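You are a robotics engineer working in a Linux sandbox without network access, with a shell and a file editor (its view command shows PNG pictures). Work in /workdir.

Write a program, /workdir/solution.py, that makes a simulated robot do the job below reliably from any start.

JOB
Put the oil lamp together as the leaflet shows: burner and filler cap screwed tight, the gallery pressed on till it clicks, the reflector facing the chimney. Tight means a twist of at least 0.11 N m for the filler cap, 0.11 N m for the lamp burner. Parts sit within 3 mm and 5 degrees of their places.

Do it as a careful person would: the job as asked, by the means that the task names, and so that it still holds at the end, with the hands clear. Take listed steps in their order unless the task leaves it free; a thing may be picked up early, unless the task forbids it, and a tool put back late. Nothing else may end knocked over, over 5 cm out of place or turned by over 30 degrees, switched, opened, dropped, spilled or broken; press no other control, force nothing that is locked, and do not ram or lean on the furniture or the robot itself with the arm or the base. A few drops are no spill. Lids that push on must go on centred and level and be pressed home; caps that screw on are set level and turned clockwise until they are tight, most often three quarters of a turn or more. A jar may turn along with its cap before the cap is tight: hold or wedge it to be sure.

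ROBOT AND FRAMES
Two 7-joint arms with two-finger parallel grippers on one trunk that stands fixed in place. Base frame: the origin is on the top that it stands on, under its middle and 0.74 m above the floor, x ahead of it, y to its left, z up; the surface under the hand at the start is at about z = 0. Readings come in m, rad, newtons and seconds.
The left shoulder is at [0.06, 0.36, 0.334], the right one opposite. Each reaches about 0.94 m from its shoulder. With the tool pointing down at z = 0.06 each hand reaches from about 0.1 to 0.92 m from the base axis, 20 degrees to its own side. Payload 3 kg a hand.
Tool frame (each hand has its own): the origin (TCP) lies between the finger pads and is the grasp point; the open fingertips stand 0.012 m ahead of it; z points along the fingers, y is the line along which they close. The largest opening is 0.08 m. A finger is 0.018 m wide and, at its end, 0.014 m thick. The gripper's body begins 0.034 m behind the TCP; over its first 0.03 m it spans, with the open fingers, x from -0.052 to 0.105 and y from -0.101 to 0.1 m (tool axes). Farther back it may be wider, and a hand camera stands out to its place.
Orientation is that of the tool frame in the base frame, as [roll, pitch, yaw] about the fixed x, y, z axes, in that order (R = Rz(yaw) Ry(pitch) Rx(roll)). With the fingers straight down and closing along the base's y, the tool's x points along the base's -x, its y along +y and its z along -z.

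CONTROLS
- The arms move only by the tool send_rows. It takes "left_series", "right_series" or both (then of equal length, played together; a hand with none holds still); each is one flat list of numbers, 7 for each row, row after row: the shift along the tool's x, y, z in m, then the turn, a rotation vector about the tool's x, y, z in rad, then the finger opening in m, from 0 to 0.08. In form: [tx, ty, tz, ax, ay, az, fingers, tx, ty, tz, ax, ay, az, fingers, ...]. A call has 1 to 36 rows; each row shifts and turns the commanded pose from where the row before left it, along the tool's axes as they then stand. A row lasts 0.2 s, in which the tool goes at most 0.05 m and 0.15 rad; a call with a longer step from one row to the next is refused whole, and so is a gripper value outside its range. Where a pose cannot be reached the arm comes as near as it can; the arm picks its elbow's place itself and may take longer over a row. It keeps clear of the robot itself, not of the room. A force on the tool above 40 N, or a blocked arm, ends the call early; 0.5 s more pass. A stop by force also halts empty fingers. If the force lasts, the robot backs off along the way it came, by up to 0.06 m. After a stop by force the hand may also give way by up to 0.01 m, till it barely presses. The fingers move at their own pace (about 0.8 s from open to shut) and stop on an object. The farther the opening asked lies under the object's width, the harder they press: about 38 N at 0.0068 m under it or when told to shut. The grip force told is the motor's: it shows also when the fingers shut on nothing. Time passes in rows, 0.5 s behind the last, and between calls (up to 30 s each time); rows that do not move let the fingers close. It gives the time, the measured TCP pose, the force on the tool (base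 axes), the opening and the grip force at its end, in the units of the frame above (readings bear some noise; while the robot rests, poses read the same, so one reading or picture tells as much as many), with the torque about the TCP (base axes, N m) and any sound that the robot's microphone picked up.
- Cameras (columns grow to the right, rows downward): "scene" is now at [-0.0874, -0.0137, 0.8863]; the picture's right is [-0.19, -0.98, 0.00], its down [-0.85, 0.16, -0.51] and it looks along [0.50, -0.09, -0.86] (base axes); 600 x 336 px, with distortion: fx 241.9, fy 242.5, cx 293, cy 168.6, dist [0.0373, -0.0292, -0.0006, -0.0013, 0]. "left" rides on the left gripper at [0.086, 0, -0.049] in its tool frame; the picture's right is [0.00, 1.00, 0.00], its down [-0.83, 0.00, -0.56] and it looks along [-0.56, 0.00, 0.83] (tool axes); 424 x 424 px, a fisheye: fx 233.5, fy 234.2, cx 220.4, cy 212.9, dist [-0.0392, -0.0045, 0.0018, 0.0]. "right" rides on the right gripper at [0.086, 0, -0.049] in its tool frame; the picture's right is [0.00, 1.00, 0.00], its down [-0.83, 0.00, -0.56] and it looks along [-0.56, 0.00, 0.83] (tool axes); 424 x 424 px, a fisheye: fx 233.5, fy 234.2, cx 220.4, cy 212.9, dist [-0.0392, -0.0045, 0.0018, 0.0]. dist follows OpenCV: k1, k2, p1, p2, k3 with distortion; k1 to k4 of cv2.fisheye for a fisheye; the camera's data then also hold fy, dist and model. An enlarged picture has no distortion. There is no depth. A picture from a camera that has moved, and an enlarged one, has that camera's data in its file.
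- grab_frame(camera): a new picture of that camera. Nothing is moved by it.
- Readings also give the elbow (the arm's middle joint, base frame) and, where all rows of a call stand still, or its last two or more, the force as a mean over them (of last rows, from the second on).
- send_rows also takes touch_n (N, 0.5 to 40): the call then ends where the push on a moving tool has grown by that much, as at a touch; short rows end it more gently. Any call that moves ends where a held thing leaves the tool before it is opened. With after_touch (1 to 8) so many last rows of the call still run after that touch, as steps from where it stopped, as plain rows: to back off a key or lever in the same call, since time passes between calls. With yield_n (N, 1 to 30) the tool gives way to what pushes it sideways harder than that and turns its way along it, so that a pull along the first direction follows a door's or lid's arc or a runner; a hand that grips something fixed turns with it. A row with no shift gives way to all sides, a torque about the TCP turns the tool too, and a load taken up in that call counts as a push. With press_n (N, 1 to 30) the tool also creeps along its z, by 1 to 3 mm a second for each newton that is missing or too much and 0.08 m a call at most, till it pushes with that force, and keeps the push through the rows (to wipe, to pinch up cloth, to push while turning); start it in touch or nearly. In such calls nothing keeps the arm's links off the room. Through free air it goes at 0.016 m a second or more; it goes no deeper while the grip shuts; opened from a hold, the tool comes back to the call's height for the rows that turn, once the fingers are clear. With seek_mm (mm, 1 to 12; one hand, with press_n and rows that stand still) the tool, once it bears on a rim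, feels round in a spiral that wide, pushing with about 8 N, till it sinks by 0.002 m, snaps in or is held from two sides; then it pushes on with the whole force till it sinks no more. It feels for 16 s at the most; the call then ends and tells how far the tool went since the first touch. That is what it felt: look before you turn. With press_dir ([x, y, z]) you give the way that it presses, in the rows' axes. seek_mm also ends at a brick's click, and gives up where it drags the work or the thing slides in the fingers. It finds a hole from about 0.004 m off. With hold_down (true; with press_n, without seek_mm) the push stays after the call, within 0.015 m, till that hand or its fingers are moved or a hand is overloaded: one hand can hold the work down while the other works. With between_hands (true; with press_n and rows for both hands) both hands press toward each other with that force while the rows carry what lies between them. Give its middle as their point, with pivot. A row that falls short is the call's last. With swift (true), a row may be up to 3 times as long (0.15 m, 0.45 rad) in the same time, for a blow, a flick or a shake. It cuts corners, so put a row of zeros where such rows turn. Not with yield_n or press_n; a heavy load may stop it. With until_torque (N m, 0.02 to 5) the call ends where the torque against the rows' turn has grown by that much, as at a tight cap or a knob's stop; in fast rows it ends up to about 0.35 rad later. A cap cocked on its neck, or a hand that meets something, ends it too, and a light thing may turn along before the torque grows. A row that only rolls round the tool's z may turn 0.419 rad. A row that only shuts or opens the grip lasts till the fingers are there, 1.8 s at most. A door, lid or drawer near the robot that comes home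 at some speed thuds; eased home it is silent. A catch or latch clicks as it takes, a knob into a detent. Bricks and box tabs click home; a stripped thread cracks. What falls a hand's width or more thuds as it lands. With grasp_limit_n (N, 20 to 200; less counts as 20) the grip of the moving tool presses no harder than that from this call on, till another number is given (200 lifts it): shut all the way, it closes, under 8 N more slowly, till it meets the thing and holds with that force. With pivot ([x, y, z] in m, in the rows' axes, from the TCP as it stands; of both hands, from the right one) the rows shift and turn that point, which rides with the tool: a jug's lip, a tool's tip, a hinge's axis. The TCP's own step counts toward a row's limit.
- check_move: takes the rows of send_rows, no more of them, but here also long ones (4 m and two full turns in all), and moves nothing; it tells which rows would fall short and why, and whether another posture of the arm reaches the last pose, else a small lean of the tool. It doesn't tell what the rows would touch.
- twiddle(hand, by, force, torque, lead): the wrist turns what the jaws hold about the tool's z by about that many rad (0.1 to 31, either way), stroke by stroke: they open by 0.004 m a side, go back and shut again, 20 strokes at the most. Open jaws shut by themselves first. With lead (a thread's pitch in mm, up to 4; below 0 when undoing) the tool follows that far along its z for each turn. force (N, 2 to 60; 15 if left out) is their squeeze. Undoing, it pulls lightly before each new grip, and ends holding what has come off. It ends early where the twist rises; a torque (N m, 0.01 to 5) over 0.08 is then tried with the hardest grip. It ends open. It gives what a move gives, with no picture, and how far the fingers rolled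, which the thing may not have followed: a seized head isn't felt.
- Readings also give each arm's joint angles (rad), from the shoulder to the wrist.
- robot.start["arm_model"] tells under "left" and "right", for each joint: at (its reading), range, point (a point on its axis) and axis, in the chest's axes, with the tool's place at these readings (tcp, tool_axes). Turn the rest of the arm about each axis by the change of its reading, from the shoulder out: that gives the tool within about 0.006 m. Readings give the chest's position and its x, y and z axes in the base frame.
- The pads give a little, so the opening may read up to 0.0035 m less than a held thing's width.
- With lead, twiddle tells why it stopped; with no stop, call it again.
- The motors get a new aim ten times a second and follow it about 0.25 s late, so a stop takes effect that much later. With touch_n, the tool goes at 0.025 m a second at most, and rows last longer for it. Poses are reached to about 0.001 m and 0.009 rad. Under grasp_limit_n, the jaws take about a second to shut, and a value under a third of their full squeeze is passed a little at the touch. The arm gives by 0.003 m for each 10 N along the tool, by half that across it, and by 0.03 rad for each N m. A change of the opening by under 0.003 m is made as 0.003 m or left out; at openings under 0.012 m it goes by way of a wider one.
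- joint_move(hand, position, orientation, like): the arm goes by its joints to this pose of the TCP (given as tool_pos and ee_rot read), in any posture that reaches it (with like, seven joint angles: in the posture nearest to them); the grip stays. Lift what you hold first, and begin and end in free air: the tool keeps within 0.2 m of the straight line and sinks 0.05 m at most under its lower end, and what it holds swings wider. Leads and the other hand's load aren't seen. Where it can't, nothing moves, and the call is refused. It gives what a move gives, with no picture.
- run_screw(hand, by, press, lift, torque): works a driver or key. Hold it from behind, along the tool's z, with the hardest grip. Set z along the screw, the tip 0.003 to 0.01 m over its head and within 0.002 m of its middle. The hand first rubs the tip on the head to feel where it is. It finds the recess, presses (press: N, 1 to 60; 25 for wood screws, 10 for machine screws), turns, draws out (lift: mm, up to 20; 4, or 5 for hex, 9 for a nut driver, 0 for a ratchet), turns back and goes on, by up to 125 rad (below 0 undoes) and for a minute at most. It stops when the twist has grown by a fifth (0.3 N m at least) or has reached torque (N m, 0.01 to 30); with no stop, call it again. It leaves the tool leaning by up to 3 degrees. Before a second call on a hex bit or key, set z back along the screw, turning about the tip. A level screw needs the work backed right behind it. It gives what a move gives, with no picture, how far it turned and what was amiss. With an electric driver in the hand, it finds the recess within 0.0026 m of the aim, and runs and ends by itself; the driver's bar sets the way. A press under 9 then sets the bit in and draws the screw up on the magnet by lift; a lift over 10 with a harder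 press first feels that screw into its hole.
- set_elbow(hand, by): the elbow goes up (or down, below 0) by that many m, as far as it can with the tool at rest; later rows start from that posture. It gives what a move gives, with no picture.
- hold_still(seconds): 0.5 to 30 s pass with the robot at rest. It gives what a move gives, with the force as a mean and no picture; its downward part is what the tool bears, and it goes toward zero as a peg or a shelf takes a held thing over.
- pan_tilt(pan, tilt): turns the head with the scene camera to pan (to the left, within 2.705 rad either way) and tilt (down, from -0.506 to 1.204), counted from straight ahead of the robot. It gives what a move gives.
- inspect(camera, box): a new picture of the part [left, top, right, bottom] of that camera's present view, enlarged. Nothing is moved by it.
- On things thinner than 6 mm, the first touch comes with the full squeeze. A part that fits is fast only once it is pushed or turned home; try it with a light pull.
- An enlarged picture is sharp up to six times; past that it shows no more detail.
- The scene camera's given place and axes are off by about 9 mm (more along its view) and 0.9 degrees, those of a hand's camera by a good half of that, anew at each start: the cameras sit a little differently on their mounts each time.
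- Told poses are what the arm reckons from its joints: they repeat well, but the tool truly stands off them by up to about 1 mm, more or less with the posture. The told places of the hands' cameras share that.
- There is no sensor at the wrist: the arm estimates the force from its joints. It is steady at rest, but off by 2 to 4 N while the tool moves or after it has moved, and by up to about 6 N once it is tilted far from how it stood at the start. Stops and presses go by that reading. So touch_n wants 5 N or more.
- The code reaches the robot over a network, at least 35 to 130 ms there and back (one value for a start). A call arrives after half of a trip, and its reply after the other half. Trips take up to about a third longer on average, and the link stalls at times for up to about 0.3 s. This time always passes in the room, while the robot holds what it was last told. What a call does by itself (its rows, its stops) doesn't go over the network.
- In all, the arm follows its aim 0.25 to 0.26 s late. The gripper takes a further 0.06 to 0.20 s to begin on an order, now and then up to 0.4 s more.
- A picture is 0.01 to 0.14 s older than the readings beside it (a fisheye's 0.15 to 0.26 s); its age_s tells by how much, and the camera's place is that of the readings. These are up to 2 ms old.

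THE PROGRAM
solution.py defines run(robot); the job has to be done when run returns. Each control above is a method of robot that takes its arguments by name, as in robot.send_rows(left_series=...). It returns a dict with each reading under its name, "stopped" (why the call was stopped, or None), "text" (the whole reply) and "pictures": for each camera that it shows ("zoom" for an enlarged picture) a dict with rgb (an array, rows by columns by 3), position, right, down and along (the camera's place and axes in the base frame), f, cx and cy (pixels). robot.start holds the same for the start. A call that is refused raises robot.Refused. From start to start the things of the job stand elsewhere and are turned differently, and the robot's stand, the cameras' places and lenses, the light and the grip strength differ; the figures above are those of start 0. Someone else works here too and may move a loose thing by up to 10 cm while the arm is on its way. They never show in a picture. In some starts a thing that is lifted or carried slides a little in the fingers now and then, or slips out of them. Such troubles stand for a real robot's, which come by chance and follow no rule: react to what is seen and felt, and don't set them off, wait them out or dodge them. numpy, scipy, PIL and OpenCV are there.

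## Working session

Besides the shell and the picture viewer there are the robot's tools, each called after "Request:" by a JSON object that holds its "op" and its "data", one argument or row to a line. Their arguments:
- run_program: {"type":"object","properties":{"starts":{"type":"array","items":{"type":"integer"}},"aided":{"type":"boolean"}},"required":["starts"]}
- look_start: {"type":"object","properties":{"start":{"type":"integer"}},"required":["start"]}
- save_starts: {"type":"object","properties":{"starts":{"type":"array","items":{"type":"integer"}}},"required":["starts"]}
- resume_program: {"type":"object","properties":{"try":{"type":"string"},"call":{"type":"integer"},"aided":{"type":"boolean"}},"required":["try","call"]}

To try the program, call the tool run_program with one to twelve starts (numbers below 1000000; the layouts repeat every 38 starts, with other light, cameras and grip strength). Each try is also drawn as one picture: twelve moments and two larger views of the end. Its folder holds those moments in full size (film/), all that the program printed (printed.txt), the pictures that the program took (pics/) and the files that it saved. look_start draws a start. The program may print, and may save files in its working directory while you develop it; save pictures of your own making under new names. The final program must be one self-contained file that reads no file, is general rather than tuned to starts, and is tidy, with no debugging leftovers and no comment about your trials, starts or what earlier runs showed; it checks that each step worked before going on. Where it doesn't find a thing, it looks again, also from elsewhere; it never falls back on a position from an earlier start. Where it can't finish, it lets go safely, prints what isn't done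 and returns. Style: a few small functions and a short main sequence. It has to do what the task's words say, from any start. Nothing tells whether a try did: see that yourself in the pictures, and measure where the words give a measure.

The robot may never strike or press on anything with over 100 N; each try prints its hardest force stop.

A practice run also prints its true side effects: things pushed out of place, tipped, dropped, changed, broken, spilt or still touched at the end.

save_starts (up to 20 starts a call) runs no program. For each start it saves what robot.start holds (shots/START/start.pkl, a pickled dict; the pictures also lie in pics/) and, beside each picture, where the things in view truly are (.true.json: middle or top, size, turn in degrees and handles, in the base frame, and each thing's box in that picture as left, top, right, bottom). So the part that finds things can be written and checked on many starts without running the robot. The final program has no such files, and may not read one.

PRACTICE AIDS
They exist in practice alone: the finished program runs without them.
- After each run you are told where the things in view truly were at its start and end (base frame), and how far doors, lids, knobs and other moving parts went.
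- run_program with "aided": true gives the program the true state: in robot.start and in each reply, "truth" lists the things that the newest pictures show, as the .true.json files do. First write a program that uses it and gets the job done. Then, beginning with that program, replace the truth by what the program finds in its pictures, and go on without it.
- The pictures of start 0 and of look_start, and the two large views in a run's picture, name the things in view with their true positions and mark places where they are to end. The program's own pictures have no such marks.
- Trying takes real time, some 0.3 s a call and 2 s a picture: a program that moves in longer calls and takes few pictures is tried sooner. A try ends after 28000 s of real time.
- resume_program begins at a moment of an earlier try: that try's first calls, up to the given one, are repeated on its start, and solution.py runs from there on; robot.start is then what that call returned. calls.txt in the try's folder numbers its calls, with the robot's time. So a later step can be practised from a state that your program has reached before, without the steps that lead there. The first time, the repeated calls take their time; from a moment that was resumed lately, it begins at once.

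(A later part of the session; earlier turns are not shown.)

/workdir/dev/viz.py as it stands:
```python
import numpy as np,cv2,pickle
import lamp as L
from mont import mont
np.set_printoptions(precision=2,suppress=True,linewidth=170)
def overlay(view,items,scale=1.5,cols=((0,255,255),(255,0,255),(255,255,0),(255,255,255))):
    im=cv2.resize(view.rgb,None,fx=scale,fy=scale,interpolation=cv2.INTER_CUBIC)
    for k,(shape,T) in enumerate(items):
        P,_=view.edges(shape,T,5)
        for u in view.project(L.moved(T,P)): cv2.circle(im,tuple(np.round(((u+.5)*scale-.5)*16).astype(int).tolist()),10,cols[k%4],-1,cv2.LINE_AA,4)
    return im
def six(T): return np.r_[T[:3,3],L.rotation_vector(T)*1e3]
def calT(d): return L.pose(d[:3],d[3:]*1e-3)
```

```bash
cd /workdir && cat src/g_cell.py src/h_look.py src/i_find.py
```

```text
# ---------------------------------------------------------------- the robot among the things

READY = np.array([0.39, 0, 0, 1.7, 0, 1.4, 0.39])
PARKED = np.array([-1.2, -0.25, 0, 0.95, 0, 2.6, -0.2])


def stations(arm, goal):
    """Postures that a route may pass: its two ends, the same lifted, and a scatter between them and READY."""
    ends, random = [arm.joints, goal], np.random.default_rng(len(arm.failures))
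    lifted = [nearest_posture(raised(link_frames(end, arm.side)[TOOL], height), arm.side, end)
              for end in ends for height in (50, 110, 180, 260)]
    scatter = random.dirichlet([0.5] * 3, 150) @ [*ends, READY] + random.normal(size=(150, 7)) * random.random((150, 1)) / 2
    inside = ((scatter > LIMITS[:, 0] + 0.1) & (scatter < LIMITS[:, 1] - 0.1)).all(1)
    return np.array([*ends, *[joints for joints in lifted if joints is not None], *scatter[inside]])


def route(arm, goal, obstacles):
    """The stations on the shortest high and clear path. A link is checked only once it lies on the best path."""
    nodes, boxes = stations(arm, goal), arm.boxes()
    gaps = gap(link_frames(nodes, arm.side), boxes, obstacles)
    least = min(3, gaps[:2].min() - 2)
    nodes = np.vstack([nodes[:2], nodes[2:][gaps[2:] > least + 8]])
    tips = link_frames(nodes, arm.side)[TOOL, :, :3, 3]
    low, doubt = np.clip((260 - tips[:, 2]) / 150, 0, 1), arm.doubt(nodes) + strain(nodes) / 8
    strides = (abs(nodes[:, None] - nodes) / (1, 1, 1, 1, 2, 2, 4)).max(2)
    costs = 0.5 + strides + (low[:, None] + low) * norm(tips[:, None, :2] - tips[:, :2], axis=2) / 100 + doubt[:, None] + doubt
    checked = np.zeros(costs.shape, bool)
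    for _ in range(1000):
        totals, onward = dijkstra(costs * np.where(checked, 1, 1.3), indices=1, return_predecessors=True)
        if totals[0] > 1e6:
            break
        path = [0]
        while path[-1] != 1:
            path.append(onward[path[-1]])
        unchecked = [(a, b) for a, b in zip(path, path[1:]) if not checked[a, b]]
        if not unchecked:
            if _ > 60: print('    route', _, path, round(totals[0], 1), gaps[:2].round())  # DBG
            return nodes[path[1:]]
        a, b = unchecked[0]
        steps = np.linspace(nodes[a], nodes[b], int(strides[a, b] / 0.04) + 3)
        room = gap(link_frames(steps, arm.side), boxes, obstacles)
        costs[a, b] = costs[b, a] = costs[a, b] + 1e6 * (room.min() < least) + np.exp((8 - room.clip(0)) / 8).sum()
        checked[a, b] = checked[b, a] = True
    raise Trouble("there is no clear route")


class Cell:
    """Both arms, the poses of the things on the table by their shapes, and the parts that are on the lamp.

    `lost` holds the last known poses of things that have to be found again, and `confirmed` the things that a
    hand's camera has just found from above."""

    def __init__(self, robot):
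        self.robot = robot
        self.arms = [Arm(robot, "left", 1), Arm(robot, "right", -1)]
        self.places, self.lost, self.confirmed, self.fitted = {POST: np.eye(4)}, {}, set(), []
        self.sightings, self.errors = {}, []

    def sighted(self, shape, place):
        """Note where the head's camera shows a thing, allowing for that camera's errors found so far."""
        self.sightings[shape] = place
        weights = [1 / (norm(spot - place[:2, 3]) ** 2 + 1) for spot, _ in self.errors]
        error = np.average([error for _, error in self.errors], 0, weights) if weights else (0, 0)
        self.places[shape] = pose((*error, 0)) @ place

    def measured(self, shape, place):
        """Note where a hand's camera shows a thing."""
        sighting = self.sightings.pop(shape, None)
        if sighting is not None and shape in self.places and norm((place - self.places[shape])[:2, 3]) < (15 if self.errors else 40):
            self.errors.append((sighting[:2, 3], (place - sighting)[:2, 3]))
        self.places[shape] = place
        for thing in self.sightings.items():
            self.sighted(*thing)

    def lose(self, shape):
        """Note that a thing is not where it was, and that its holder may have gone with it."""
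        for thing in {shape, *HOLDERS.get(shape, ())[:1]} & set(self.places):
            self.lost[thing] = self.places.pop(thing)
            self.sightings.pop(thing, None)

    def missing(self):
        used = [part.shape for part in self.fitted + [arm.held for arm in self.arms] if part]
        return [shape for shape in THINGS if shape not in self.places and shape not in used]

    def seat(self, part):
        return self.places[FONT] @ part.seat

    def things(self, without=None):
        on_lamp = [(part.shape, self.seat(part)) for part in self.fitted if FONT in self.places]
        return [thing for thing in [*self.places.items(), *on_lamp] if thing[0] is not without]

    def lamp(self, without=None):
        """The font and the parts on it, as one shape."""
        shape = FONT
        for part in self.fitted:
            shape = shape if part is without else shape.plus(part.shape, part.seat)
        return shape

    def obstacles(self, arm, without=None, other=PARKED):
        """What this arm has to keep clear of while the other arm is in the posture `other`."""
        margin = 5 if self.errors else 25
        lost = [(self.lamp() if shape is FONT else shape, place) for shape, place in self.lost.items()]
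        things = [balls(moved(place, shape.surface), margin * (shape in self.sightings))
                  for shape, place in self.things(without) + lost]
        return np.vstack([*things, *[rod(*fixture) for fixture in FIXTURES], arm_balls(other, -arm.side) + (0, 0, 0, 20)])

    def other(self, arm):
        return self.arms[arm is self.arms[0]]

    def travel(self, arm, goal):
        if abs(arm.joints - goal).max() > 0.02:
            try:
                for joints in route(arm, goal, self.obstacles(arm, other=self.other(arm).joints)):
                    arm.swing(joints)
            except Trouble:
                arm.failures.append(goal)
                raise

    @staticmethod
    def parked(arm):
        return abs(arm.joints - PARKED).max() < 0.3

    def park(self, arm):
        if not self.parked(arm):
            self.travel(arm, PARKED)

    def go(self, arm, goal):
        self.park(self.other(arm))
        self.travel(arm, goal)


@dataclass(eq=False)
class Way:
    """A clear approach: straight to the pose `tool` from the posture `hover`, which lies off it by `lift`."""
    cost: float
    arm: Arm
    tool: np.ndarray
    lift: np.ndarray
    hover: np.ndarray

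    def possible(self):
        """Whether the robot itself finds postures for both ends, and nothing like it has failed."""
        return self.arm.doubt(self.hover) < 2 and all(map(self.arm.reaches, (self.tool, pose(self.lift) @ self.tool)))


def approach(arm, tool, lift, fingers, obstacles):
    """The way to a tool pose, or None if it is out of reach or not clear."""
    low = nearest_posture(tool, arm.side)
    hover = None if low is None else nearest_posture(pose(lift) @ tool, arm.side, low)
    if hover is None or abs(hover - low).max() > 0.8:
        return None
    frames = link_frames(np.linspace(low, hover, 5), arm.side)
    tight = gap(frames, fingers, obstacles).min()
    room = gap(frames, ARM_BOXES, obstacles).min() if tight > 0.5 else 0
    if room > 3:
        cost = max(strain(low), strain(hover)) + 3 * np.exp(-room / 8) + np.exp(-tight / 3) + arm.doubt(hover)
        return Way(cost, arm, tool, lift, hover)


def ways_down(arm, tools, height, fingers, obstacles):
    """The clear ways straight down to these tool poses, the easiest first."""
    return easiest_first(approach(arm, tool, height * UP, fingers, obstacles) for tool in tools)


def easiest_first(ways):
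    return sorted(filter(None, ways), key=lambda way: way.cost)


def likeliest(ways):
    """The first way that the robot confirms, or else the easiest one; None if there are none."""
    return next(filter(Way.possible, ways[:12]), ways[0] if ways else None)


# ---------------------------------------------------------------- measuring with a hand's camera

SEEN = 0.42


def best_of(options):
    """Of (merit, ...) tuples, the one with the highest merit."""
    return max(options, key=lambda option: option[0], default=(0, None))


def corners_of(shape, place):
    return moved(place, shape.surface[::5])


def rests(shape):
    """Poses in which a thing may rest on the table, each with what speaks against it."""
    count = 96 if shape is LEAFLET else 24
    headings = spin("z", np.arange(count) * 2 * np.pi / count)
    if shape not in ROUND:
        return [(place, 0) for place in headings]
    outline = np.vstack([solid.outline for solid in shape.solids])
    hull, found = ConvexHull(np.vstack([outline, outline * (-1, 1)])), [(np.eye(4), 0.3 * (shape in HOLDERS))]
    for (outward, up, offset), ends in zip(hull.equations, hull.points[hull.simplices]):
        tilt = np.arctan2(outward, -up)
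        if 1 < tilt < 2.2 and norm(ends[0] - ends[1]) > 8:
            found += [(place, 0.08) for place in headings @ pose((0, 0, -offset)) @ spin("y", tilt)]
    return found


def fit_resting(view, shape, guess, reach):
    """How well the picture bears out a thing that rests within `reach` of the guess, and its pose."""
    upright, pivot = guess[2, 2] > 0.9, pose(moved(guess, shape.middle)[0] * (1, 1, 0))
    turn = 0 if upright and shape in ROUND else min(0.3, reach / shape.radius + 0.05)
    lean = 0.02 * (upright and shape is WICK)
    start = search(view, shape, guess, (reach, reach, 0, 0, 0, turn), pivot)
    place = refine([view], shape, start, (3, 3, 0.3, lean, lean, turn / 4), start @ inv(guess) @ pivot)
    return agreement(view, shape, place), place


def fit_in_holder(view, shape, holder):
    """The same for a part that stands in its holder, which looks alike from both ends."""
    guesses = holder @ spin("z", np.array([0, np.pi])) @ HOLDERS[shape][1]
    play = (0, 1.5, 0, 0.025, 0, 0.04) if shape is REFLECTOR else (3, 3, 0, 0, 0, 0)
    view = view.around(view.project(corners_of(shape, guesses).reshape(-1, 3)), 30)
    places = [refine([view], shape, guess, np.array(play) / 2 + (0.3, 0.3, 0.3, 0.005, 0.005, 0),
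                     start=search(view, shape, guess, play)) for guess in guesses]
    STATE['other'] = min([agreement(view, shape, place) for place in places])  # DBG
    return best_of((agreement(view, shape, place), place) for place in places)


def viewpoint(cell, arm, spot, offset, roll):
    """A clear posture with the tool pointing down at `offset` (in its own axes) from a spot, its last joint near `roll`."""
    obstacles = cell.obstacles(arm)
    for extra in (0, 60, 120):
        tools = pose(spot + (0, 0, extra)) @ spin("z", np.arange(18) * np.pi / 9) @ DOWN @ pose(offset)
        ways = ways_down(arm, tools, 0, arm.boxes()[len(ARM_BOXES):], obstacles)
        if ways and ways[0].cost < 1.5:
            break
    if not ways:
        raise Trouble("there is no clear place to look from")
    return min(ways, key=lambda way: way.cost + abs(way.hover[6] - roll)).hover


def calibrate_on_font(cell, arm):
    """Find how the hand's camera sits on its mount, by looking at the font from several sides."""
    views, places = [], []
    locate(cell, FONT)
    for offset, roll in (((20, -60, -270), -2.6), ((-30, 60, -180), -1.3), ((-30, 60, -270), 0), ((20, -60, -180), 1.3)):
        cell.go(arm, viewpoint(cell, arm, cell.places[FONT][:3, 3], offset, roll))
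        views.append(arm.look(corners_of(FONT, cell.places[FONT]), 35, cell.things(FONT)))
        start = search(views[-1], FONT, cell.places[FONT], (45, 45, 10, 0, 0, 0.15))
        places.append(refine(views[-1:], FONT, start, (3, 3, 3, 0.015, 0.015, 0.03)))
        log(views[-1], 'cal', FONT, places[-1])  # DBG
    correction, font = calibrate(views, FONT, places)
    print('cal', six(correction), six(font), [round(agreement(v, FONT, font), 2) for v in views])  # DBG
    if min(agreement(view, FONT, font) for view in views) < SEEN:
        cell.lose(FONT)
        raise Trouble("the font is not where it was seen")
    arm.correction = arm.correction @ correction
    cell.measured(FONT, font)


def measure_loose(cell, arm, shape):
    """Measure a part that is to be picked up. True if it rests about as it was thought to."""
    guess = cell.places[shape]
    view = arm.look(corners_of(shape, guess), 30, cell.things(shape))
    if shape is REFLECTOR:
        _, cell.places[BLOCK] = fit_resting(view, BLOCK, guess @ inv(HOLDERS[shape][1]), 20)
        quality, place = fit_in_holder(view, shape, cell.places[BLOCK])
        print('  block', round(_, 2), round(STATE['other'], 2), true(BLOCK))  # DBG
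    else:
        quality, place = fit_resting(view, shape, guess, 28)
    print('  loose', six(place), six(inv(guess) @ place)[:2], round(quality, 2), true(shape))  # DBG
    if quality < 0.55 and shape in ROUND and place[2, 3] < 40:
        spot = moved(place, shape.middle)[0]
        others = [(doubt, *fit_resting(view, shape, pose((spot - moved(rest, shape.middle)[0]) * (1, 1, 0)) @ rest, 10))
                  for rest, doubt in rests(shape)]
        quality, place = best_of([(quality, place)] + [(merit - doubt - 0.07, other) for doubt, merit, other in others])
        print('  other', place[:3, 2], round(quality, 2), round(max(m for d, m, o in others if d), 2))  # DBG
    log(view, 'loose', shape, place)  # DBG
    confirmed, cell.confirmed = shape in cell.confirmed, cell.confirmed - {shape}
    if quality < SEEN and confirmed:
        return True
    if quality < SEEN:
        cell.lose(shape)
        raise Trouble("it is not where it was seen")
    cell.measured(shape, place)
    return norm(corners_of(shape, place) - corners_of(shape, guess), axis=1).max() < 15 and place[:3, 2] @ guess[:3, 2] > 0.98


def measure_mouth(cell, arm, part):
    """Measure the lamp close to the part's seat, or as a whole if too little shows there, and return the view."""
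    lamp, guess, seat = cell.lamp(part), cell.places[FONT], cell.seat(part)
    pivot = raised(seat, part.entry)
    aim = corners_of(part.shape, seat) if part in cell.fitted else moved(seat, np.array([(0, 0, 10), (0, 0, part.entry)]))
    hidden = [t for t in cell.things(FONT) if t[0] in cell.places or t[0] is part.shape]
    for margin in (25 if part in cell.fitted else 40, 130):
        view = arm.look(aim, margin, hidden)
        start = search(view, lamp, guess, (6, 6, 0, 0, 0, 0), pivot)
        font = refine([view], lamp, guess, (3, 3, 0.3, 0, 0, 0.01), pivot, start)
        print('  mouth', margin, six(inv(pivot) @ font @ inv(guess) @ pivot), round(agreement(view, lamp, font), 2), len(view.edges(lamp, font)[0]))  # DBG
        log(view, 'close', lamp, font)  # DBG
        if agreement(view, lamp, font) > SEEN and len(view.edges(lamp, font)[0]) > 100:
            cell.places[FONT] = font
            view.screens += cell.things()
            return view
    cell.lose(FONT)
    raise Trouble("the lamp is not where it was seen")


def measure_held(cell, arm, *more_views):
    """Measure how the part sits in the fingers, where it may have slid or tipped."""
    shape = arm.held.shape
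    view = arm.look(corners_of(shape, arm.tool @ arm.grip), 10, cell.things())
    guess = arm.tool @ arm.grip
    places = [refine([view, *more_views], shape, guess, (x / 2, 0.3, z / 2, 0.004, tilt / 2, 0.004), arm.tool,
                     search(view, shape, guess, (x, 0, z * (z > 1), 0, tilt * (tilt > 0.01), 0), arm.tool))
              for x, z, tilt in ((1.5, 0.8, 0.008), (3, 12, 0.008), (3, 12, 0.25))]
    merits = [agreement(view, shape, place) - 0.06 * freedom for freedom, place in enumerate(places)]
    place = places[np.argmax(merits)]
    print('  held', np.argmax(merits), *[(six(inv(arm.tool) @ p @ inv(guess) @ arm.tool)[[0, 1, 2, 4]].round(1).tolist(), round(agreement(view, shape, p), 2)) for p in places])  # DBG
    log(view, 'held', shape, place)  # DBG
    arm.grip = inv(arm.tool) @ place


def measure_fitted(cell, arm, part):
    """How high a part on the lamp stands above its seat."""
    view = measure_mouth(cell, arm, part)
    seat = cell.seat(part)
    start = search(view, part.shape, raised(seat, 5), (1.5, 1.5, 10, 0, 0, 0))
    lean, turn = (0.2 / part.shape.radius, 0) if part.shape in ROUND else (0.02, 0.02)
    place = refine([view], part.shape, seat, (0.3, 0.3, 5, lean, lean, turn), start=start)
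    print('  fitted', six(inv(seat) @ place), round(agreement(view, part.shape, place), 2), true(part.shape))  # DBG
    log(view, 'fitted', part.shape, place)  # DBG
    if agreement(view, part.shape, place) < SEEN:
        cell.fitted.remove(part)
        raise Trouble("it is not on the lamp")
    return (place - seat)[2, 3]


# ---------------------------------------------------------------- finding things

THINGS = (LEAFLET, FONT, BLOCK, REFLECTOR, RACK, WICK, CHIMNEY, BURNER, GALLERY, CAP, SIEVE, SPREADER)
SPOTS = [np.array([x, y, 0.0]) for y in (0, 240, -240, 480, -480) for x in (130, 330, 530)]


def top_view(views, low, high):
    """Views from one spot, joined into one that looks straight down and shows a millimetre of the table per pixel."""
    eye, size = views[0].eye, (int(high[1] - low[1]), int(high[0] - low[0]))
    place, centre = pose(eye) @ spin("z", -np.pi / 2) @ spin("x", np.pi), (high - eye[:2])[::-1]

    def lens(focal, middle):
        return np.array([(focal, 0, middle[0]), (0, focal, middle[1]), (0, 0, 1)])
    total = 0
    for view in views:
        weight = np.outer(*map(np.hanning, view.size[::-1]))[..., None] * (view.focal / 500) ** 6
        warp = lens(eye[2], centre) @ place[:3, :3].T @ view.pose[:3, :3] @ inv(lens(view.focal, view.centre))
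        total = total + cv2.warpPerspective(np.dstack([view.rgb * weight, weight]).astype(np.float32), warp, size)
    return View((total[..., :3] / (total[..., 3:] + 1e-12)).astype(np.uint8), eye[2], centre, place)


def colour_masks(rgb):
    """Which pixels have which colour, judged against the table's green."""
    logs = np.log(cv2.GaussianBlur(rgb.astype(np.float32), (0, 0), 1) + 6)
    tints = np.dstack([logs[..., ::2] - logs[..., 1:2], logs.mean(-1)])
    table = tints[(tints[..., :2] < -0.12).all(-1)]
    red, blue, light = np.moveaxis(tints - (np.median(table, axis=0) if len(table) else 0), -1, 0)
    grey = (red > 0.1) & (blue > 0.7 * red) & (blue > 0.1) & (blue < 0.48)
    masks = {"paper": grey & (red > 0.18) & (light > 0.2), "red": (red > 0.9) & (blue > -0.2),
             "wood": (red > 0.3) & (red < 0.65) & (abs(blue + 0.1) < 0.2),
             "glass": (red < 0.18) & (blue > 0.08) & (blue > 1.4 * red + 0.01), "brass": blue < -0.33, "steel": grey}
    return {colour: cv2.morphologyEx((mask & rgb.any(-1)).astype(np.uint8), cv2.MORPH_OPEN, np.ones((3, 3)))
            for colour, mask in masks.items()}


def silhouette(view, solid, place):
    return cv2.convexHull(view.project(moved(place, solid.skin)).astype(np.float32))


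def centroid(outline):
    moments = cv2.moments(outline)
    return np.array([moments["m10"], moments["m01"]]) / moments["m00"]


def overlap(a, b):
    shared = cv2.intersectConvexConvex(a, b)[0]
    return shared / (cv2.contourArea(a) + cv2.contourArea(b) - shared)


def fit_patch(view, shape, patch):
    """The merit and the pose of the shape that best explains a patch of its colour."""
    body, guesses = shape.solids[0], []
    for place, doubt in rests(shape):
        for _ in range(2):
            here, there = (view.on_level(centroid(o), shape.middle[2]) for o in (silhouette(view, body, place), patch))
            place = pose(there - here) @ place
        guesses.append((overlap(silhouette(view, body, place), patch) - doubt, place))
    guesses = sorted(guesses, key=lambda guess: -guess[0])[:24 if shape in (FONT, SIEVE) else 6]
    view = view.around(patch[:, 0], 60).reduced(120 / shape.radius)
    return best_of((share + quality, place) for share, guess in guesses if share > 0.4
                   for quality, place in [fit_resting(view, shape, guess, 5 + shape.radius / 15)])


def patches_of(cell, view, mask, colour):
    """Outlines of the patches in a colour's mask that no known thing explains."""
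    for shape, place in cell.things():
        for solid in shape.solids:
            if solid.colour == colour or solid.colour not in ("wood", "glass", "brass"):
                outline = silhouette(view, solid, place).astype(np.int32)
                cv2.polylines(cv2.fillConvexPoly(mask, outline, 0), [outline], True, 0, 9)
    contours, _ = cv2.findContours(mask, cv2.RETR_LIST, cv2.CHAIN_APPROX_SIMPLE)
    return [cv2.convexHull(contour).astype(np.float32) for contour in contours if cv2.contourArea(contour, True) < -50]


def find_things(cell, view, record):
    """Search a top view for the things that are missing, colour by colour, and record where each one is."""
    for colour, mask in colour_masks(view.rgb).items():
        view.screens = cell.things()
        for shape, (holder, _) in HOLDERS.items():
            if colour == "glass" and shape in cell.missing() and holder in cell.places:
                quality, place = fit_in_holder(view, shape, cell.places[holder])
                found_hook(view, shape, place, quality, True)  # DBG
                if quality > SEEN:
                    record(shape, place)
        patches = patches_of(cell, view, mask, colour)
        fits = [(*fit_patch(view, shape, patch), shape, index) for index, patch in enumerate(patches)
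                for shape in cell.missing() if shape.solids[0].colour == colour and shape is not REFLECTOR
                and 0.15 < cv2.contourArea(patch) / shape.radius ** 2 < 8]
        for merit, place, shape, index in sorted(fits, key=lambda fit: -fit[0]):
            found_hook(view, shape, place, merit, merit > 0.85 and patches[index] is not None and shape not in cell.places)  # DBG
            convincing = merit > 1 + shape.radius / 1000 and place[0, 3] < 730
            if convincing and patches[index] is not None and shape not in cell.places:
                record(shape, place)
                patches[index] = None
    cell.lost = {shape: place for shape, place in cell.lost.items() if shape not in cell.places}


def survey(cell):
    """Raise both hands out of the way and find what the head's camera shows."""
    robot = cell.robot
    for arm in sorted(cell.arms, key=lambda arm: arm.side * arm.tool[1, 3]):
        arm.rise_to(400, step=40)
        cell.travel(arm, READY)
    robot.pan_tilt(pan=0, tilt=1.15)
    picture = robot.grab_frame(camera="scene")["pictures"]["scene"]
    whole, half = view_of(picture), picture["f"] * np.array([0.28, 0.157])
    middles = whole.project(np.array([(x, y, 0) for x in (110, 320, 550, 880) for y in (390, 10, -370)]))
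    boxes = np.c_[middles - half, middles + half].clip(0, np.tile(whole.size, 2)).astype(int).tolist()
    tiles = [view_of(robot.inspect(camera="scene", box=box_)["pictures"]["zoom"]) for box_ in boxes]
    for v in [whole] + tiles: log(v, 'A')  # DBG
    find_things(cell, top_view([whole, *tiles], np.array([-40, -700]), np.array([1250, 700])), cell.sighted)


def look_down(cell, spot, roll):
    """Find what a hand's camera shows from high above a spot on the table, and take a closer look at each part."""
    arm = min(cell.arms, key=lambda arm: (arm.held is not None, -arm.side * spot[1] + 200 * cell.parked(arm)))
    cell.go(arm, viewpoint(cell, arm, spot, (0, 0, -330), roll))
    view, missing = arm.look(spot, 190), cell.missing()
    log(view, 'hand')  # DBG
    find_things(cell, top_view([view], spot[:2] - 260, spot[:2] + 260), cell.measured)
    for shape in [part.shape for part in PARTS if part.shape in missing and part.shape in cell.places]:
        with suppress(Trouble):
            measure_loose(cell, arm, shape)
            cell.confirmed.add(shape)


def locate(cell, *wanted):
    """Look for missing things: where they were last, then with the head's camera, then all over the table."""
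    last = [cell.lost[shape][:3, 3] * (1, 1, 0) for shape in wanted if shape in cell.lost]
    for roll, spot in product((-2.2, 0.8), [*last, None, *SPOTS]):
        if not set(wanted) & set(cell.missing()):
            return
        print('  locate', [KEY[s] for s in cell.missing()], spot, STATE.get('clock'))  # DBG
        with suppress(Trouble):
            survey(cell) if spot is None else look_down(cell, spot, roll)
    raise Trouble("it is nowhere to be seen")
```

```bash
cd /workdir && cat src/j_job.py; cat dev/build.py dev/wrap_real.py dev/sub.py
```

```text
# ---------------------------------------------------------------- the job

LEAD = 2.0


def ways_to_seat(cell, arm, part, grip):
    return ways_down(arm, cell.seat(part) @ part.turns() @ grip, part.entry + 35,
                     finger_boxes(part.width, part.width + 8), cell.obstacles(arm, part.shape))


def ways_to_part(cell, arm, part, grip):
    """The clear ways to a grip on a part: from above or, if the part stands free, along a leaning tool's fingers."""
    tools = [t for t in cell.places[part.shape] @ part.turns() @ grip if abs(t[2, 1]) < 0.15 and t[2, 2] < -0.2]
    fingers, obstacles = finger_boxes(part.width, min(80, part.width + 22)), cell.obstacles(arm, part.shape)
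    load = [(inv(grip), low.clip((-99, -99, 5)), high, 0) for low, high in part.shape.bounds]
    leaning = [tool for tool in tools if tool[2, 2] > -0.85 and part.shape not in HOLDERS]
    return ways_down(arm, tools, max(60, part.entry), fingers, obstacles) + easiest_first(
        approach(arm, tool, -65 * tool[:3, 2], fingers + load, obstacles) for tool in leaning)


def grip_options(cell, part):
    """Ways to take a part, each with the ways to its seat in that grip; the easiest first."""
    options = []
    for tilt, penalty in part.tilts():
        while options and options[0][0] < penalty + 1:
            yield options.pop(0)[1:]
        for arm, grip in product(cell.arms, part.grips(tilt)):
            takes = ways_to_part(cell, arm, part, grip)
            puts = takes and ways_to_seat(cell, arm, part, grip)
            options += [(take.cost + puts[0].cost + penalty + take.lift[:2].any(), take, puts) for take in takes if puts]
        options.sort(key=lambda option: option[0])
    yield from (option[1:] for option in options)


def choose_grip(cell, part):
    """The first way to take a part that the robot confirms, or else the easiest one."""
    unconfirmed = []
    for take, puts in islice(grip_options(cell, part), 30):
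        cell.park(cell.other(take.arm))
        if take.possible() and any(map(Way.possible, puts[:4])):
            return take
        print('  impossible', take.arm.name, round(take.cost, 2), take.tool[:3, 2], take.lift, take.hover)  # DBG
        unconfirmed.append(take)
    if not unconfirmed:
        cell.lose(part.shape)
        raise Trouble("there is no clear way to grip it")
    return unconfirmed[0]


def grasp(cell, part, way, grip):
    """From the way's upper end, close the fingers on the part and lift it."""
    arm, place = way.arm, cell.places[part.shape]
    arm.opening = min(80, part.width + 22)
    arm.glide(pose(way.lift * 0.45) @ place @ grip, step=9)
    if arm.glide(place @ grip, step=4, touch_n=10):
        arm.set_fingers(0, grasp_limit_n=200 if part.fastening == "click" else 30)
    print('  grip', round(arm.width, 1))  # DBG
    if abs(arm.width + 1 - part.width) < min(3.5, part.width - 2):
        arm.held, arm.grip, arm.origin = part, inv(arm.tool) @ place, cell.places.pop(part.shape)
    else:
        arm.set_fingers(part.width + 22)
    arm.glide(pose(way.lift) @ arm.tool)
    if arm.held is None:
        arm.failures.append(way.hover)
        raise Trouble("the fingers missed it")


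def pick(cell, part):
    """Take the part from where it rests, and return the arm that holds it."""
    for _ in range(3):
        way = choose_grip(cell, part)
        grip = inv(cell.places[part.shape]) @ way.tool
        print(part.name, way.arm.name, 'cost', round(way.cost, 2), 'tilt', round(np.arccos(min(1, -way.tool[2, 2])), 2), way.lift.round(), way.hover.round(2), STATE.get('clock'))  # DBG
        cell.go(way.arm, way.hover)
        if measure_loose(cell, way.arm, part.shape):
            grasp(cell, part, way, grip)
            return way.arm
    raise Trouble("its place is not clear")


def height_over(arm, place):
    return (arm.tool @ arm.grip - place)[2, 3]


def lower(arm, place, entry, rest):
    """Let the held part down from `entry` to `rest` above a place, feeling for the way in if it catches on a rim."""
    arm.glide(raised(place, entry + 4) @ inv(arm.grip))
    arm.look(place[:3, 3], 40)
    print('  over', (arm.tool @ arm.grip - place)[:3, 3])  # DBG
    for _ in range(3):
        arm.glide(raised(arm.tool, rest / 2 - 1 - height_over(arm, place)), step=3, touch_n=8)
        print('  in', STATE['n'], (arm.tool @ arm.grip - place)[:3, 3], arm.force, bool(arm.stopped))  # DBG
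        if height_over(arm, place) > rest + 2:
            arm.press_down(10, 5, seek_mm=4)
            print('  seek', STATE['n'], (arm.tool @ arm.grip - place)[:3, 3], arm.force, str(arm.stopped)[30:50])  # DBG
        if height_over(arm, place) < rest + 2:
            return True
    return False


def put_back(cell, arm):
    """Set the held part down: in its holder if it has one, else upright on a free spot."""
    part, obstacles = arm.held, cell.obstacles(arm)
    free = [pose(spot) for spot in SPOTS if (norm(obstacles[:, :3] - spot, axis=1) - obstacles[:, 3]).min() > 50]
    tools = [tool for spot in ([arm.origin] if part.shape in HOLDERS else free) for tool in spot @ part.turns() @ inv(arm.grip)]
    way = likeliest(ways_down(arm, tools, 60, finger_boxes(part.width, part.width + 8), obstacles))
    if way is None:
        raise Trouble("there is no clear way to set it down")
    place = way.tool @ arm.grip
    cell.go(arm, way.hover)
    lower(arm, place, 35, 0)
    if height_over(arm, place) < 15:
        arm.let_go()
        cell.places[part.shape] = place
    arm.glide(raised(arm.tool, 60))


def seat_part(cell, arm, part, seat):
    """From above the lamp, aim the held part at its seat (in the font's frame), lower it and let go if it is in."""
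    measure_held(cell, arm)
    arm.glide(raised(cell.places[FONT] @ seat, part.entry + part.lookout) @ inv(arm.grip))
    measure_held(cell, arm, measure_mouth(cell, arm, part))
    checkpoint(cell, seat)  # DBG
    arm.heard = ""
    if lower(arm, cell.places[FONT] @ seat, part.entry, part.rest):
        if part.fastening == "click":
            for f in (8, 11, 14, 17, 20, 24): arm.heard or arm.press_down(f, 4) or arm.heard and print('  snapped at', f, arm.force)  # DBG
            arm.press_down(30, 8)
            print('  press', height_over(arm, cell.seat(part)), arm.force, arm.heard)  # DBG
        measure_held(cell, arm, measure_mouth(cell, arm, part))
        print('  down', (arm.tool @ arm.grip - cell.seat(part))[:3, 3])  # DBG
        if "snap" in arm.heard or height_over(arm, cell.seat(part)) < 2.5 + part.rest * (part.fastening != "click"):
            arm.let_go()


def insert(cell, arm, part):
    """Carry the held part to the lamp and leave it in its seat. If it will not go in, set it down for a new grip."""
    way = likeliest(ways_to_seat(cell, arm, part, inv(arm.grip)))
    if way is not None:
        seat = inv(cell.places[FONT]) @ way.tool @ arm.grip
        cell.go(arm, way.hover)
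        for _ in range(3):
            try:
                seat_part(cell, arm, part, seat)
            finally:
                if arm.held is None:
                    cell.fitted.append(part)
                arm.rise_to(way.tool[2, 3] + (45 if arm.held is None else way.lift[2]))
            if arm.held is None:
                return
    put_back(cell, arm)
    raise Trouble("it does not go in as it was held")


def choose_arc(cell, part):
    """The way down to the part and the angle of the longest clear stroke that turns it clockwise from there."""
    options, fingers = [], finger_boxes(part.width, part.width + 10)
    for arm, turn in product(cell.arms, part.turns()[::12]):
        joints = nearest_posture(cell.seat(part) @ turn @ part.grips(0)[0], arm.side)
        if joints is not None:
            rolled = np.tile(joints, (29, 1))
            rolled[:, 6] = np.linspace(-2.8, 1.4, 29)[::-arm.side]
            obstacles, run = cell.obstacles(arm, part.shape), []
            for tool in link_frames(rolled, arm.side)[TOOL]:
                way = approach(arm, tool, 45 * UP, fingers, obstacles)
                run = run + [way] if way and way.cost < 3 else []
                if len(run) > 8:
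                    cost = max(way.cost for way in run) + 30 / len(run) + norm(arm.tool[:3, 3] - tool[:3, 3]) / 1000
                    options.append((-cost, run[0], 0.15 * (len(run) - 1)))
    if not options:
        raise Trouble("there is no room to turn it")
    return best_of(options)[1:]


def tighten(cell, part):
    """Run the part down its thread in long strokes, then pull it tight."""
    way, arc = choose_arc(cell, part)
    arm, grip = way.arm, inv(cell.seat(part)) @ way.tool
    print('  arc', arm.name, round(arc, 2), way.hover, STATE.get('clock'))  # DBG
    cell.go(arm, way.hover)
    arm.opening, resisted = part.width + 10, False
    try:
        for _ in range(25):
            height = measure_fitted(cell, arm, part)
            start = raised(cell.seat(part) @ grip, height)
            arm.glide(start, step=8)
            before = arm.joints[6]  # DBG
            if height > 0.8 and not resisted:
                arm.set_fingers(0, grasp_limit_n=20)
                arm.roll(min(arc, 2 * np.pi * (height - 0.3) / LEAD), press_n=4, until_torque=0.2)
                resisted = arm.stopped
                print('  turn', round(arm.joints[6] - before, 2), arm.force, arm.torque, bool(resisted))  # DBG
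                arm.set_fingers(part.width + 10)
            else:
                arm.read(cell.robot.twiddle(hand=arm.name, by=1.2, force=15, torque=0.25, lead=LEAD))
                print('  twiddle', STATE['n'], STATE['clock'], str(arm.stopped)[:60])  # DBG
                if "twist" in str(arm.stopped):
                    return
                resisted = False
            turned = rotation_vector(inv(start) @ arm.tool)[2]
            arm.roll(-((turned + 1) % (2 * np.pi) - 1))
        raise Trouble("it does not get tight")
    finally:
        arm.rise_to(way.tool[2, 3] + 45)


def verify(cell, part):
    """Check by eye that the part is home. One that stands proud and is not screwed on is to be taken off again."""
    corners = corners_of(part.shape, cell.seat(part))
    arm = min(cell.arms, key=cell.parked)
    if norm(corners - arm.tool[:3, 3], axis=1).min() > 60:
        cell.go(arm, viewpoint(cell, arm, np.r_[corners.mean(0)[:2], corners[:, 2].max()], (0, 0, -50), arm.joints[6]))
    height = measure_fitted(cell, arm, part)
    if height > (2 if part.fastening else 4.5 + part.rest):
        if part.fastening != "screw":
            cell.fitted.remove(part)
            cell.places[part.shape] = raised(cell.seat(part), height)
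        raise Trouble(f"it stands {height:.0f} mm too high")


def assemble(cell, part):
    """Take up the work on a part wherever it stands, and finish it."""
    locate(cell, FONT, part.shape)
    if part not in cell.fitted:
        insert(cell, next((arm for arm in cell.arms if arm.held is part), None) or pick(cell, part), part)
        checkpoint(cell)  # DBG
    if part.fastening == "screw":
        tighten(cell, part)
    verify(cell, part)
    for arm in cell.arms:
        arm.failures.clear()
    checkpoint(cell)  # DBG


def persist(name, step, cell, subject):
    """Repeat a step until it works. False if it never does."""
    for _ in range(10):
        try:
            step(cell, subject)
            return True
        except (Trouble, cell.robot.Refused) as trouble:
            print(f"{name}: {trouble}")
    return False


def run(robot):
    cell, to_do = Cell(robot), list(PARTS)
    if all(persist(f"{arm.name} camera", calibrate_on_font, cell, arm) for arm in cell.arms):
        with suppress(Trouble):
            locate(cell, *[part.shape for part in PARTS])
        checkpoint(cell)  # DBG
        while to_do and persist(to_do[0].name, assemble, cell, to_do[0]):
            to_do.pop(0)
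    for arm in sorted(cell.arms, key=lambda arm: arm.held is None):
        with suppress(Trouble, robot.Refused):
            if arm.held is not None:
                put_back(cell, arm)
            cell.park(arm)
    print("Not done: " + ", ".join(part.name for part in to_do) if to_do else "The lamp is put together.")
import glob,sys,ast,re
src=''.join(open(f).read() for f in sorted(glob.glob('/workdir/src/*.py')))
src=re.sub(r'\n*(\n# -{20,})',r'\n\n\1',src).rstrip()+'\n'
open('/workdir/dev/lamp.py','w').write(src)
final=''.join(l for l in src.splitlines(True) if not l.rstrip().endswith('# DBG'))
open('/workdir/dev/final.py','w').write(final)
tree=ast.parse(final); used=[n.id for n in ast.walk(tree) if isinstance(n,ast.Name) and isinstance(n.ctx,ast.Load)]+[n.attr for n in ast.walk(tree) if isinstance(n,ast.Attribute) and isinstance(n.ctx,ast.Load)]
defs=[n.name for n in ast.walk(tree) if isinstance(n,(ast.FunctionDef,ast.ClassDef))]+[a.asname or a.name for n in ast.walk(tree) if isinstance(n,(ast.Import,ast.ImportFrom)) for a in n.names]+[n.id for n in ast.walk(tree) if isinstance(n,ast.Name) and isinstance(n.ctx,ast.Store)]+[n.attr for n in ast.walk(tree) if isinstance(n,ast.Attribute) and isinstance(n.ctx,ast.Store)]
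import builtins
args=[a.arg for n in ast.walk(tree) if isinstance(n,ast.arguments) for a in n.args+[x for x in (n.vararg,n.kwarg) if x]]+[n.name for n in ast.walk(tree) if isinstance(n,ast.ExceptHandler)]
print('unused',sorted(set(defs)-set(used)-{'run','__init__','_'}),'undefined',sorted({n.id for n in ast.walk(tree) if isinstance(n,ast.Name)}-set(defs)-set(args)-set(dir(builtins))),'lines',final.count('\n'),'long',[i+1 for i,l in enumerate(final.splitlines()) if len(l)>125])
import sys; sys.path.insert(0,'/workdir/dev')
import aided
def run(robot): aided.main(robot,aided=False)
def sub(p,*pairs):
    p='/workdir/'+p; s=open(p).read()
    for a,b in pairs:
        assert a in s,(p,a); s=s.replace(a,b)
    open(p,'w').write(s)
def between(p,a,b,new):
    p='/workdir/'+p; s=open(p).read(); i=s.index(a); j=s.index(b,i) if b else len(s); open(p,'w').write(s[:i]+new+s[j:])
```

```bash
cd /workdir && cat dev/aided.py dev/show.py dev/sh.py dev/d1.py; ls dev; ls runs | tail -20
```

```text
"""dev wrapper: logging + truth survey"""
import re,sys,pickle,traceback,time; sys.path.insert(0,'/workdir/dev')
import numpy as np
import lamp as L
from lamp import *
np.set_printoptions(precision=2,suppress=True,linewidth=200)
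NAMES={'filler sieve':SIEVE,'filler cap':CAP,'round wick':WICK,'lamp burner':BURNER,'flame spreader':SPREADER,'chimney gallery':GALLERY,'glass chimney':CHIMNEY,'lamp reflector':REFLECTOR,'oil lamp font':FONT,'slotted block':BLOCK,'lamp parts rack':RACK,'lamp leaflet':LEAFLET,'post':POST}
KEY={v:k for k,v in NAMES.items()}
LOG=[]; STATE={}; TIMES={}
def six(T): return np.r_[T[:3,3],rotation_vector(T)*1e3]
def log(view,tag,shape=None,place=None):
    c=STATE.get('cell')
    LOG.append(dict(rgb=view.rgb,focal=view.focal,centre=view.centre,told=view.pose,view=view if tag=='cal' else None,pose=view.pose,tag=tag,shape=KEY.get(shape,'lamp'),place=place,
        fitted=[p.name for p in c.fitted] if c else [],font=c.places.get(FONT) if c else None,screens=[(KEY[s],p) for s,p in view.screens if s in KEY],
        arms=[(a.tool,a.width,a.joints,a.correction) for a in c.arms] if c else None,n=STATE.get('n')))
def sounds(r): return [k if v is None or v=='' else (k,str(v)[:200].split('; the commanded')[0]) for k,v in r.items() if 'joints allow' not in k and not k.startswith(('left_','right_','chest','head')) and k not in('clock','stopped','text','pictures','truth')]
def places(T):
    W={}
    for n,sh in NAMES.items():
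        if n not in T or sh is POST: continue
        t=T[n]; g=pose([*np.array(t['centre'][:2])*1e3,t['foot_top_z'][0]*1e3],[0,0,np.radians(t['yaw'])])
        if sh is FONT: g=g@pose([10.6,-7.3,0])
        if sh is REFLECTOR: g=g@pose([0,2.2,0])
        if sh is LEAFLET: g=g@spin('z',np.pi/2)
        W[sh]=g
    return W
def truth_survey(cell):
    import truth; T=truth.truth(STATE['start']%38) if 'truth' not in cell.robot.start else {t['name']:t for t in cell.robot.start['truth']}
    for a in cell.arms: a.swing(nearest_posture(pose((500,180*a.side,420))@DOWN,a.side))
    cell.robot.pan_tilt(pan=0,tilt=1.15); cell.robot.hold_still(seconds=.6)
    r=cell.robot.grab_frame(camera='scene'); P=r['pictures']['scene']; T.update({t['name']:t for t in r.get('truth',[])}); v=view_of(P); log(v,'scene')
    if STATE.get('tiles',True):
      for x,y in product((150,450),(400,130,-130,-400)):
        u=v.project(np.array([x,y,0.])); w=P['f']*.27; h=w*.56
        r=cell.robot.inspect(camera='scene',box=[int(u[0]-w),int(u[1]-h),int(u[0]+w),int(u[1]+h)]); T.update({t['name']:t for t in r.get('truth',[])})
        log(view_of(r['pictures']['zoom']),'tile')
    STATE['truth']=T; cell.places=places(T)
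CHECK={}
def checkpoint(c,extra=None):
    for e in LOG:
        if e['view'] is not None: e['pose']=e['view'].pose; e['view']=None
    CHECK[STATE['n']]=dict(places={KEY[s]:p for s,p in c.places.items()},fitted=[p.name for p in c.fitted],extra=extra,
        errors=c.errors,arms=[dict(correction=a.correction,bias=a.bias.copy(),looks=a.looks,grip=a.grip,origin=a.origin,opening=a.opening,held=a.held and a.held.name) for a in c.arms])
    pickle.dump(CHECK,open('check.pkl','wb')); print('  @',STATE['n'])
def restore_from(robot,run,n):
    k=pickle.load(open(f'/workdir/runs/{run}/check.pkl','rb'))[n]; P={p.name:p for p in PARTS}
    robot.start={**robot.start,'pictures':pickle.load(open('/workdir/shots/0/start.pkl','rb'))['pictures']}; STATE['n']=n
    c=Cell(robot); c.errors=k.get('errors',[]); c.places={NAMES[s]:p for s,p in k['places'].items()}; c.places[POST]=np.eye(4); c.fitted=[P[x] for x in k['fitted']]
    for a,d in zip(c.arms,k['arms']): a.__dict__.update(d); a.held=P.get(d['held']); a.read(robot.start)
    return c,k['extra']
def true(shape):
    t=STATE.get('now',{}).get(KEY[shape]); return '' if t is None else f"T{(np.array([*t['centre'],t['foot_top_z'][0]])*1e3).round().tolist()}"
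def note(arm,r):
    STATE['clock']=r['clock']
    if r.get('heard') or (r.get('stopped') and 'as was asked' not in r['stopped'] and 'amount asked' not in r['stopped'] and 'it sank' not in r['stopped']): print('  !',STATE.get('n'),r['clock'],r.get('heard'),str(r.get('stopped'))[:70],arm.joints,arm.told,arm.force)
    if arm.held is not None and arm.opening==0 and arm.width<arm.held.width-4 and not STATE.get('lost'): STATE['lost']=True; print('  ! LOST',STATE.get('n'),r['clock'],arm.width,arm.tool[:3,3])
def refind(cell):
    for a in cell.arms:
        if a.held is not None and a.width<a.held.width-4: a.held=None; a.set_fingers(80); STATE['lost']=False
    want=[s for s in [FONT]+[p.shape for p in PARTS if p not in cell.fitted and all(a.held is not p for a in cell.arms)] if s not in cell.places]
    if want:
        for a in cell.arms: cell.park(a)
        r=cell.robot.grab_frame(camera='scene'); log(view_of(r['pictures']['scene']),'scene'); W=places({t['name']:t for t in r['truth']})
        for t in r['truth']:
            if NAMES.get(t['name']) in want: print('  refind',{k:v for k,v in t.items() if k!='box'}); cell.places[NAMES[t['name']]]=W[NAMES[t['name']]]
def found_hook(view,sh,p,merit,free):
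    if free and (merit<1.5 and sh not in HOLDERS or STATE['n']>60): print('  found',KEY[sh],p[:3,3],round(p[2,2],2),round(merit,2))
L.found_hook=found_hook; L.KEY=KEY
L.true,L.note,L.refind=true,note,refind
L.six,L.log,L.sounds,L.checkpoint,L.STATE=six,log,sounds,checkpoint,STATE
class Counter:
    def __init__(s,r): s._r=r; s.start=r.start; s.Refused=r.Refused; STATE['n']=0
    def __getattr__(s,k):
        f=getattr(s._r,k)
        def g(**a):
            STATE['n']+=1; t=time.time()
            try:
                r=f(**a)
                for t_ in r.get('truth',[]) if k in('inspect','grab_frame') else []:
                    o=STATE.setdefault('now',{}).get(t_['name']); STATE['now'][t_['name']]=t_
                    if o and norm(np.subtract(o['centre'],t_['centre']))>.004 and abs(o['centre'][2]-t_['centre'][2])<.003 and t_['foot_top_z'][0]<.01: print('  ! MOVED',STATE['n'],t_['name'],o['centre'],t_['centre'],o['yaw'],t_['yaw'])
                return r
            finally: TIMES.setdefault(k,[]).append(time.time()-t)
        return g
_init=Cell.__init__
def init(self,robot): _init(self,robot); STATE['cell']=self
Cell.__init__=init
def main(robot,fn=None,aided=True):
    if aided: L.survey=truth_survey
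    t=time.time(); out=sys.stdout; sys.stdout=open('out.txt','w',buffering=1)
    try: (fn or L.run)(Counter(robot))
    except Exception: traceback.print_exc(file=sys.stdout)
    for e in LOG:
        v=e.pop('view')
        if v is not None: e['pose']=v.pose
    pickle.dump((LOG,STATE.get('truth')),open('log.pkl','wb')); sys.stdout=out; print(''.join(l[:110].rstrip()+'\n' for l in open('out.txt') if re.match(r'  ! (MOVED|LOST)|[\w .]+: |  REF',l))[-900:],end=''); print('real',round(time.time()-t),'cpu',round(time.process_time()),'calls',STATE['n'])
from viz import *
import aided,sys
from lamp import *
def load(run):
    import glob
    d=run if '/' in str(run) else glob.glob(f'/workdir/runs/{int(run):03d}_*')[0]
    return pickle.load(open(d+'/log.pkl','rb'))
def shape_of(e):
    if e['shape']!='lamp': return aided.NAMES[e['shape']]
    sh=FONT
    for p in PARTS:
        if p.name in e['fitted']: sh=sh.plus(p.shape,p.seat)
    return sh
def view_at(e,fingers=True):
    v=View.__new__(View); v.rgb,v.focal,v.centre,v.told,v.pose=e['rgb'],e['focal'],e['centre'],e['told'],e['pose']; v.size=np.array(v.rgb.shape[1::-1])
    v.screens=[(aided.NAMES[n],p) for n,p in e['screens']]
    for tool,w,q,c in e['arms'] or []:
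        if fingers and abs(tool@CAMERA-v.told).max()<15: v.screens.append((Shape(*[box(*zip(lo,hi),'black') for _,lo,hi,_ in finger_boxes(w,w)]),tool)); v.tool=tool
    return v
if __name__=='__main__':
    LOG,T=load(sys.argv[1])
    if len(sys.argv)<3: print(' '.join(f"{i}:{e['tag']}/{e['shape'].split()[-1]}@{e['n']}" for i,e in enumerate(LOG))); sys.exit()
    idx=list(eval(sys.argv[2])); sc=float(sys.argv[4]) if len(sys.argv)>4 else 1
    mont([overlay(view_at(LOG[i]),[(shape_of(LOG[i]),LOG[i]['place'])] if LOG[i]['place'] is not None and len(sys.argv)<6 else [],sc) for i in idx],cols=int(sys.argv[3]) if len(sys.argv)>3 else 4,labels=[f"{i} {LOG[i]['tag']}" for i in idx])
"""python3 sh.py cols scale run:idx,idx run:idx ... (suffix r = raw)"""
from show import *
import glob
cols,sc=int(sys.argv[1]),float(sys.argv[2]); ims=[];labs=[]
for a in sys.argv[3:]:
    r,idx=a.split(':'); d=sorted(glob.glob(f'/workdir/runs/*{r}'))[-1]; LOG,T=load(d)
    for i in idx.split(','):
        e=LOG[int(i.rstrip('r'))]; raw=i.endswith('r') or e['place'] is None
        sh=None if raw else shape_of(e)
        ims.append(overlay(view_at(e),[] if raw else [(sh,e['place'])],sc)); labs.append(f"{r} {i} {e['tag']}")
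mont(ims,cols=cols,labels=labs)
from viz import *
import aided,glob,time,sys
from show import *
import lamp
class R:
    class Refused(Exception): pass
runs=sorted(glob.glob('/workdir/runs/02[1-9]*start*/log.pkl') and [p[:-8] for p in glob.glob('/workdir/runs/02[14-9]*/log.pkl')+glob.glob('/workdir/runs/03*/log.pkl')]+glob.glob('/workdir/runs/020*')+glob.glob('/workdir/runs/017*'))
def cell0():
    r=R(); r.start=pickle.load(open('/workdir/shots/0/start.pkl','rb')); return Cell(r)
if __name__=='__main__':
  ims=[]
  for k in eval(sys.argv[1]):
    r=runs[k]; LOG,T=load(r); V=[view_at(e,False) for e in LOG if e['tag'] in('A','tile','scene','Ascene')][:13]
    if not V: continue
    v=top_view(V,np.array([-40,-700]),np.array([1250,700])); W=aided.places(T or __import__('truth').truth(int(r.split('start')[1])%38)); c=cell0(); out=[]; t=time.time()
    def hook(view,sh,p,merit,free):
        if not free: return
        e='?' if sh not in W else f"{norm((p-W[sh])[:2,3]):.0f}"
        if sh in W and sh not in ROUND: a=(heading(p)-heading(W[sh])); m=np.pi*(1+(sh in(FONT,REFLECTOR))); e+=f"/{np.degrees((a+m/2)%m-m/2):.0f}d"
        if p[2,2]<.9: e+='L'
        out.append(f"{aided.KEY[sh].split()[-1][:4]} {e} {merit:.2f}"+(f"({aided.STATE['other']:.2f})" if merit<1 and sh in HOLDERS else ''))
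    lamp.found_hook=hook; find_things(c,v,c.sighted); print(k,r[-3:],[aided.KEY[s] for s in c.missing()],' | '.join(out),round(time.time()-t),flush=True)
    if len(sys.argv)>2:
        m=colour_masks(v.rgb); im=v.rgb//3
        for col,cc in dict(red=(255,0,0),brass=(255,255,0),wood=(200,120,60),steel=(200,200,200),glass=(0,120,255)).items(): im[m[col]>0]=cc
        v.screens=[]; ims+=[cv2.resize(x,None,fx=.6,fy=.6,interpolation=cv2.INTER_AREA) for x in (overlay(v,list(c.places.items()),1),im)]
  if ims: mont(ims,cols=2)
__pycache__
aided.py
base.py
build.py
c1.py
cal0.pkl
cal30.pkl
d1.py
d1a.txt
d1b.txt
d2.py
d3.py
d4.py
d5.py
e1.py
e2.py
e3.py
e4.py
final.py
lamp.py
m1.py
m2.py
m3.py
m4.py
m5.py
meas.py
mont.py
p1.py
p2.py
p3.py
p4.py
p5.py
p6.py
q1.py
q2.py
s1.py
s2.py
s3.py
s4.py
s5.py
s6.py
sh.py
show.py
sub.py
t1.py
t2.py
t3.py
t4.py
t5.py
t6.py
t7.py
t8.py
top.py
truth.py
tune.py
tune2.py
viz.py
wrap_aided.py
wrap_real.py
x1.py
x2.py
x3.py
x4.py
021_start114
021_start117
021_start125
021_start133
021_start136
021_start138
021_start140
021_start151
022_start140
023_start140
024_start152
024_start163
024_start171
024_start174
024_start178
024_start189
025_start191
025_start192
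026_start191
026_start192
```

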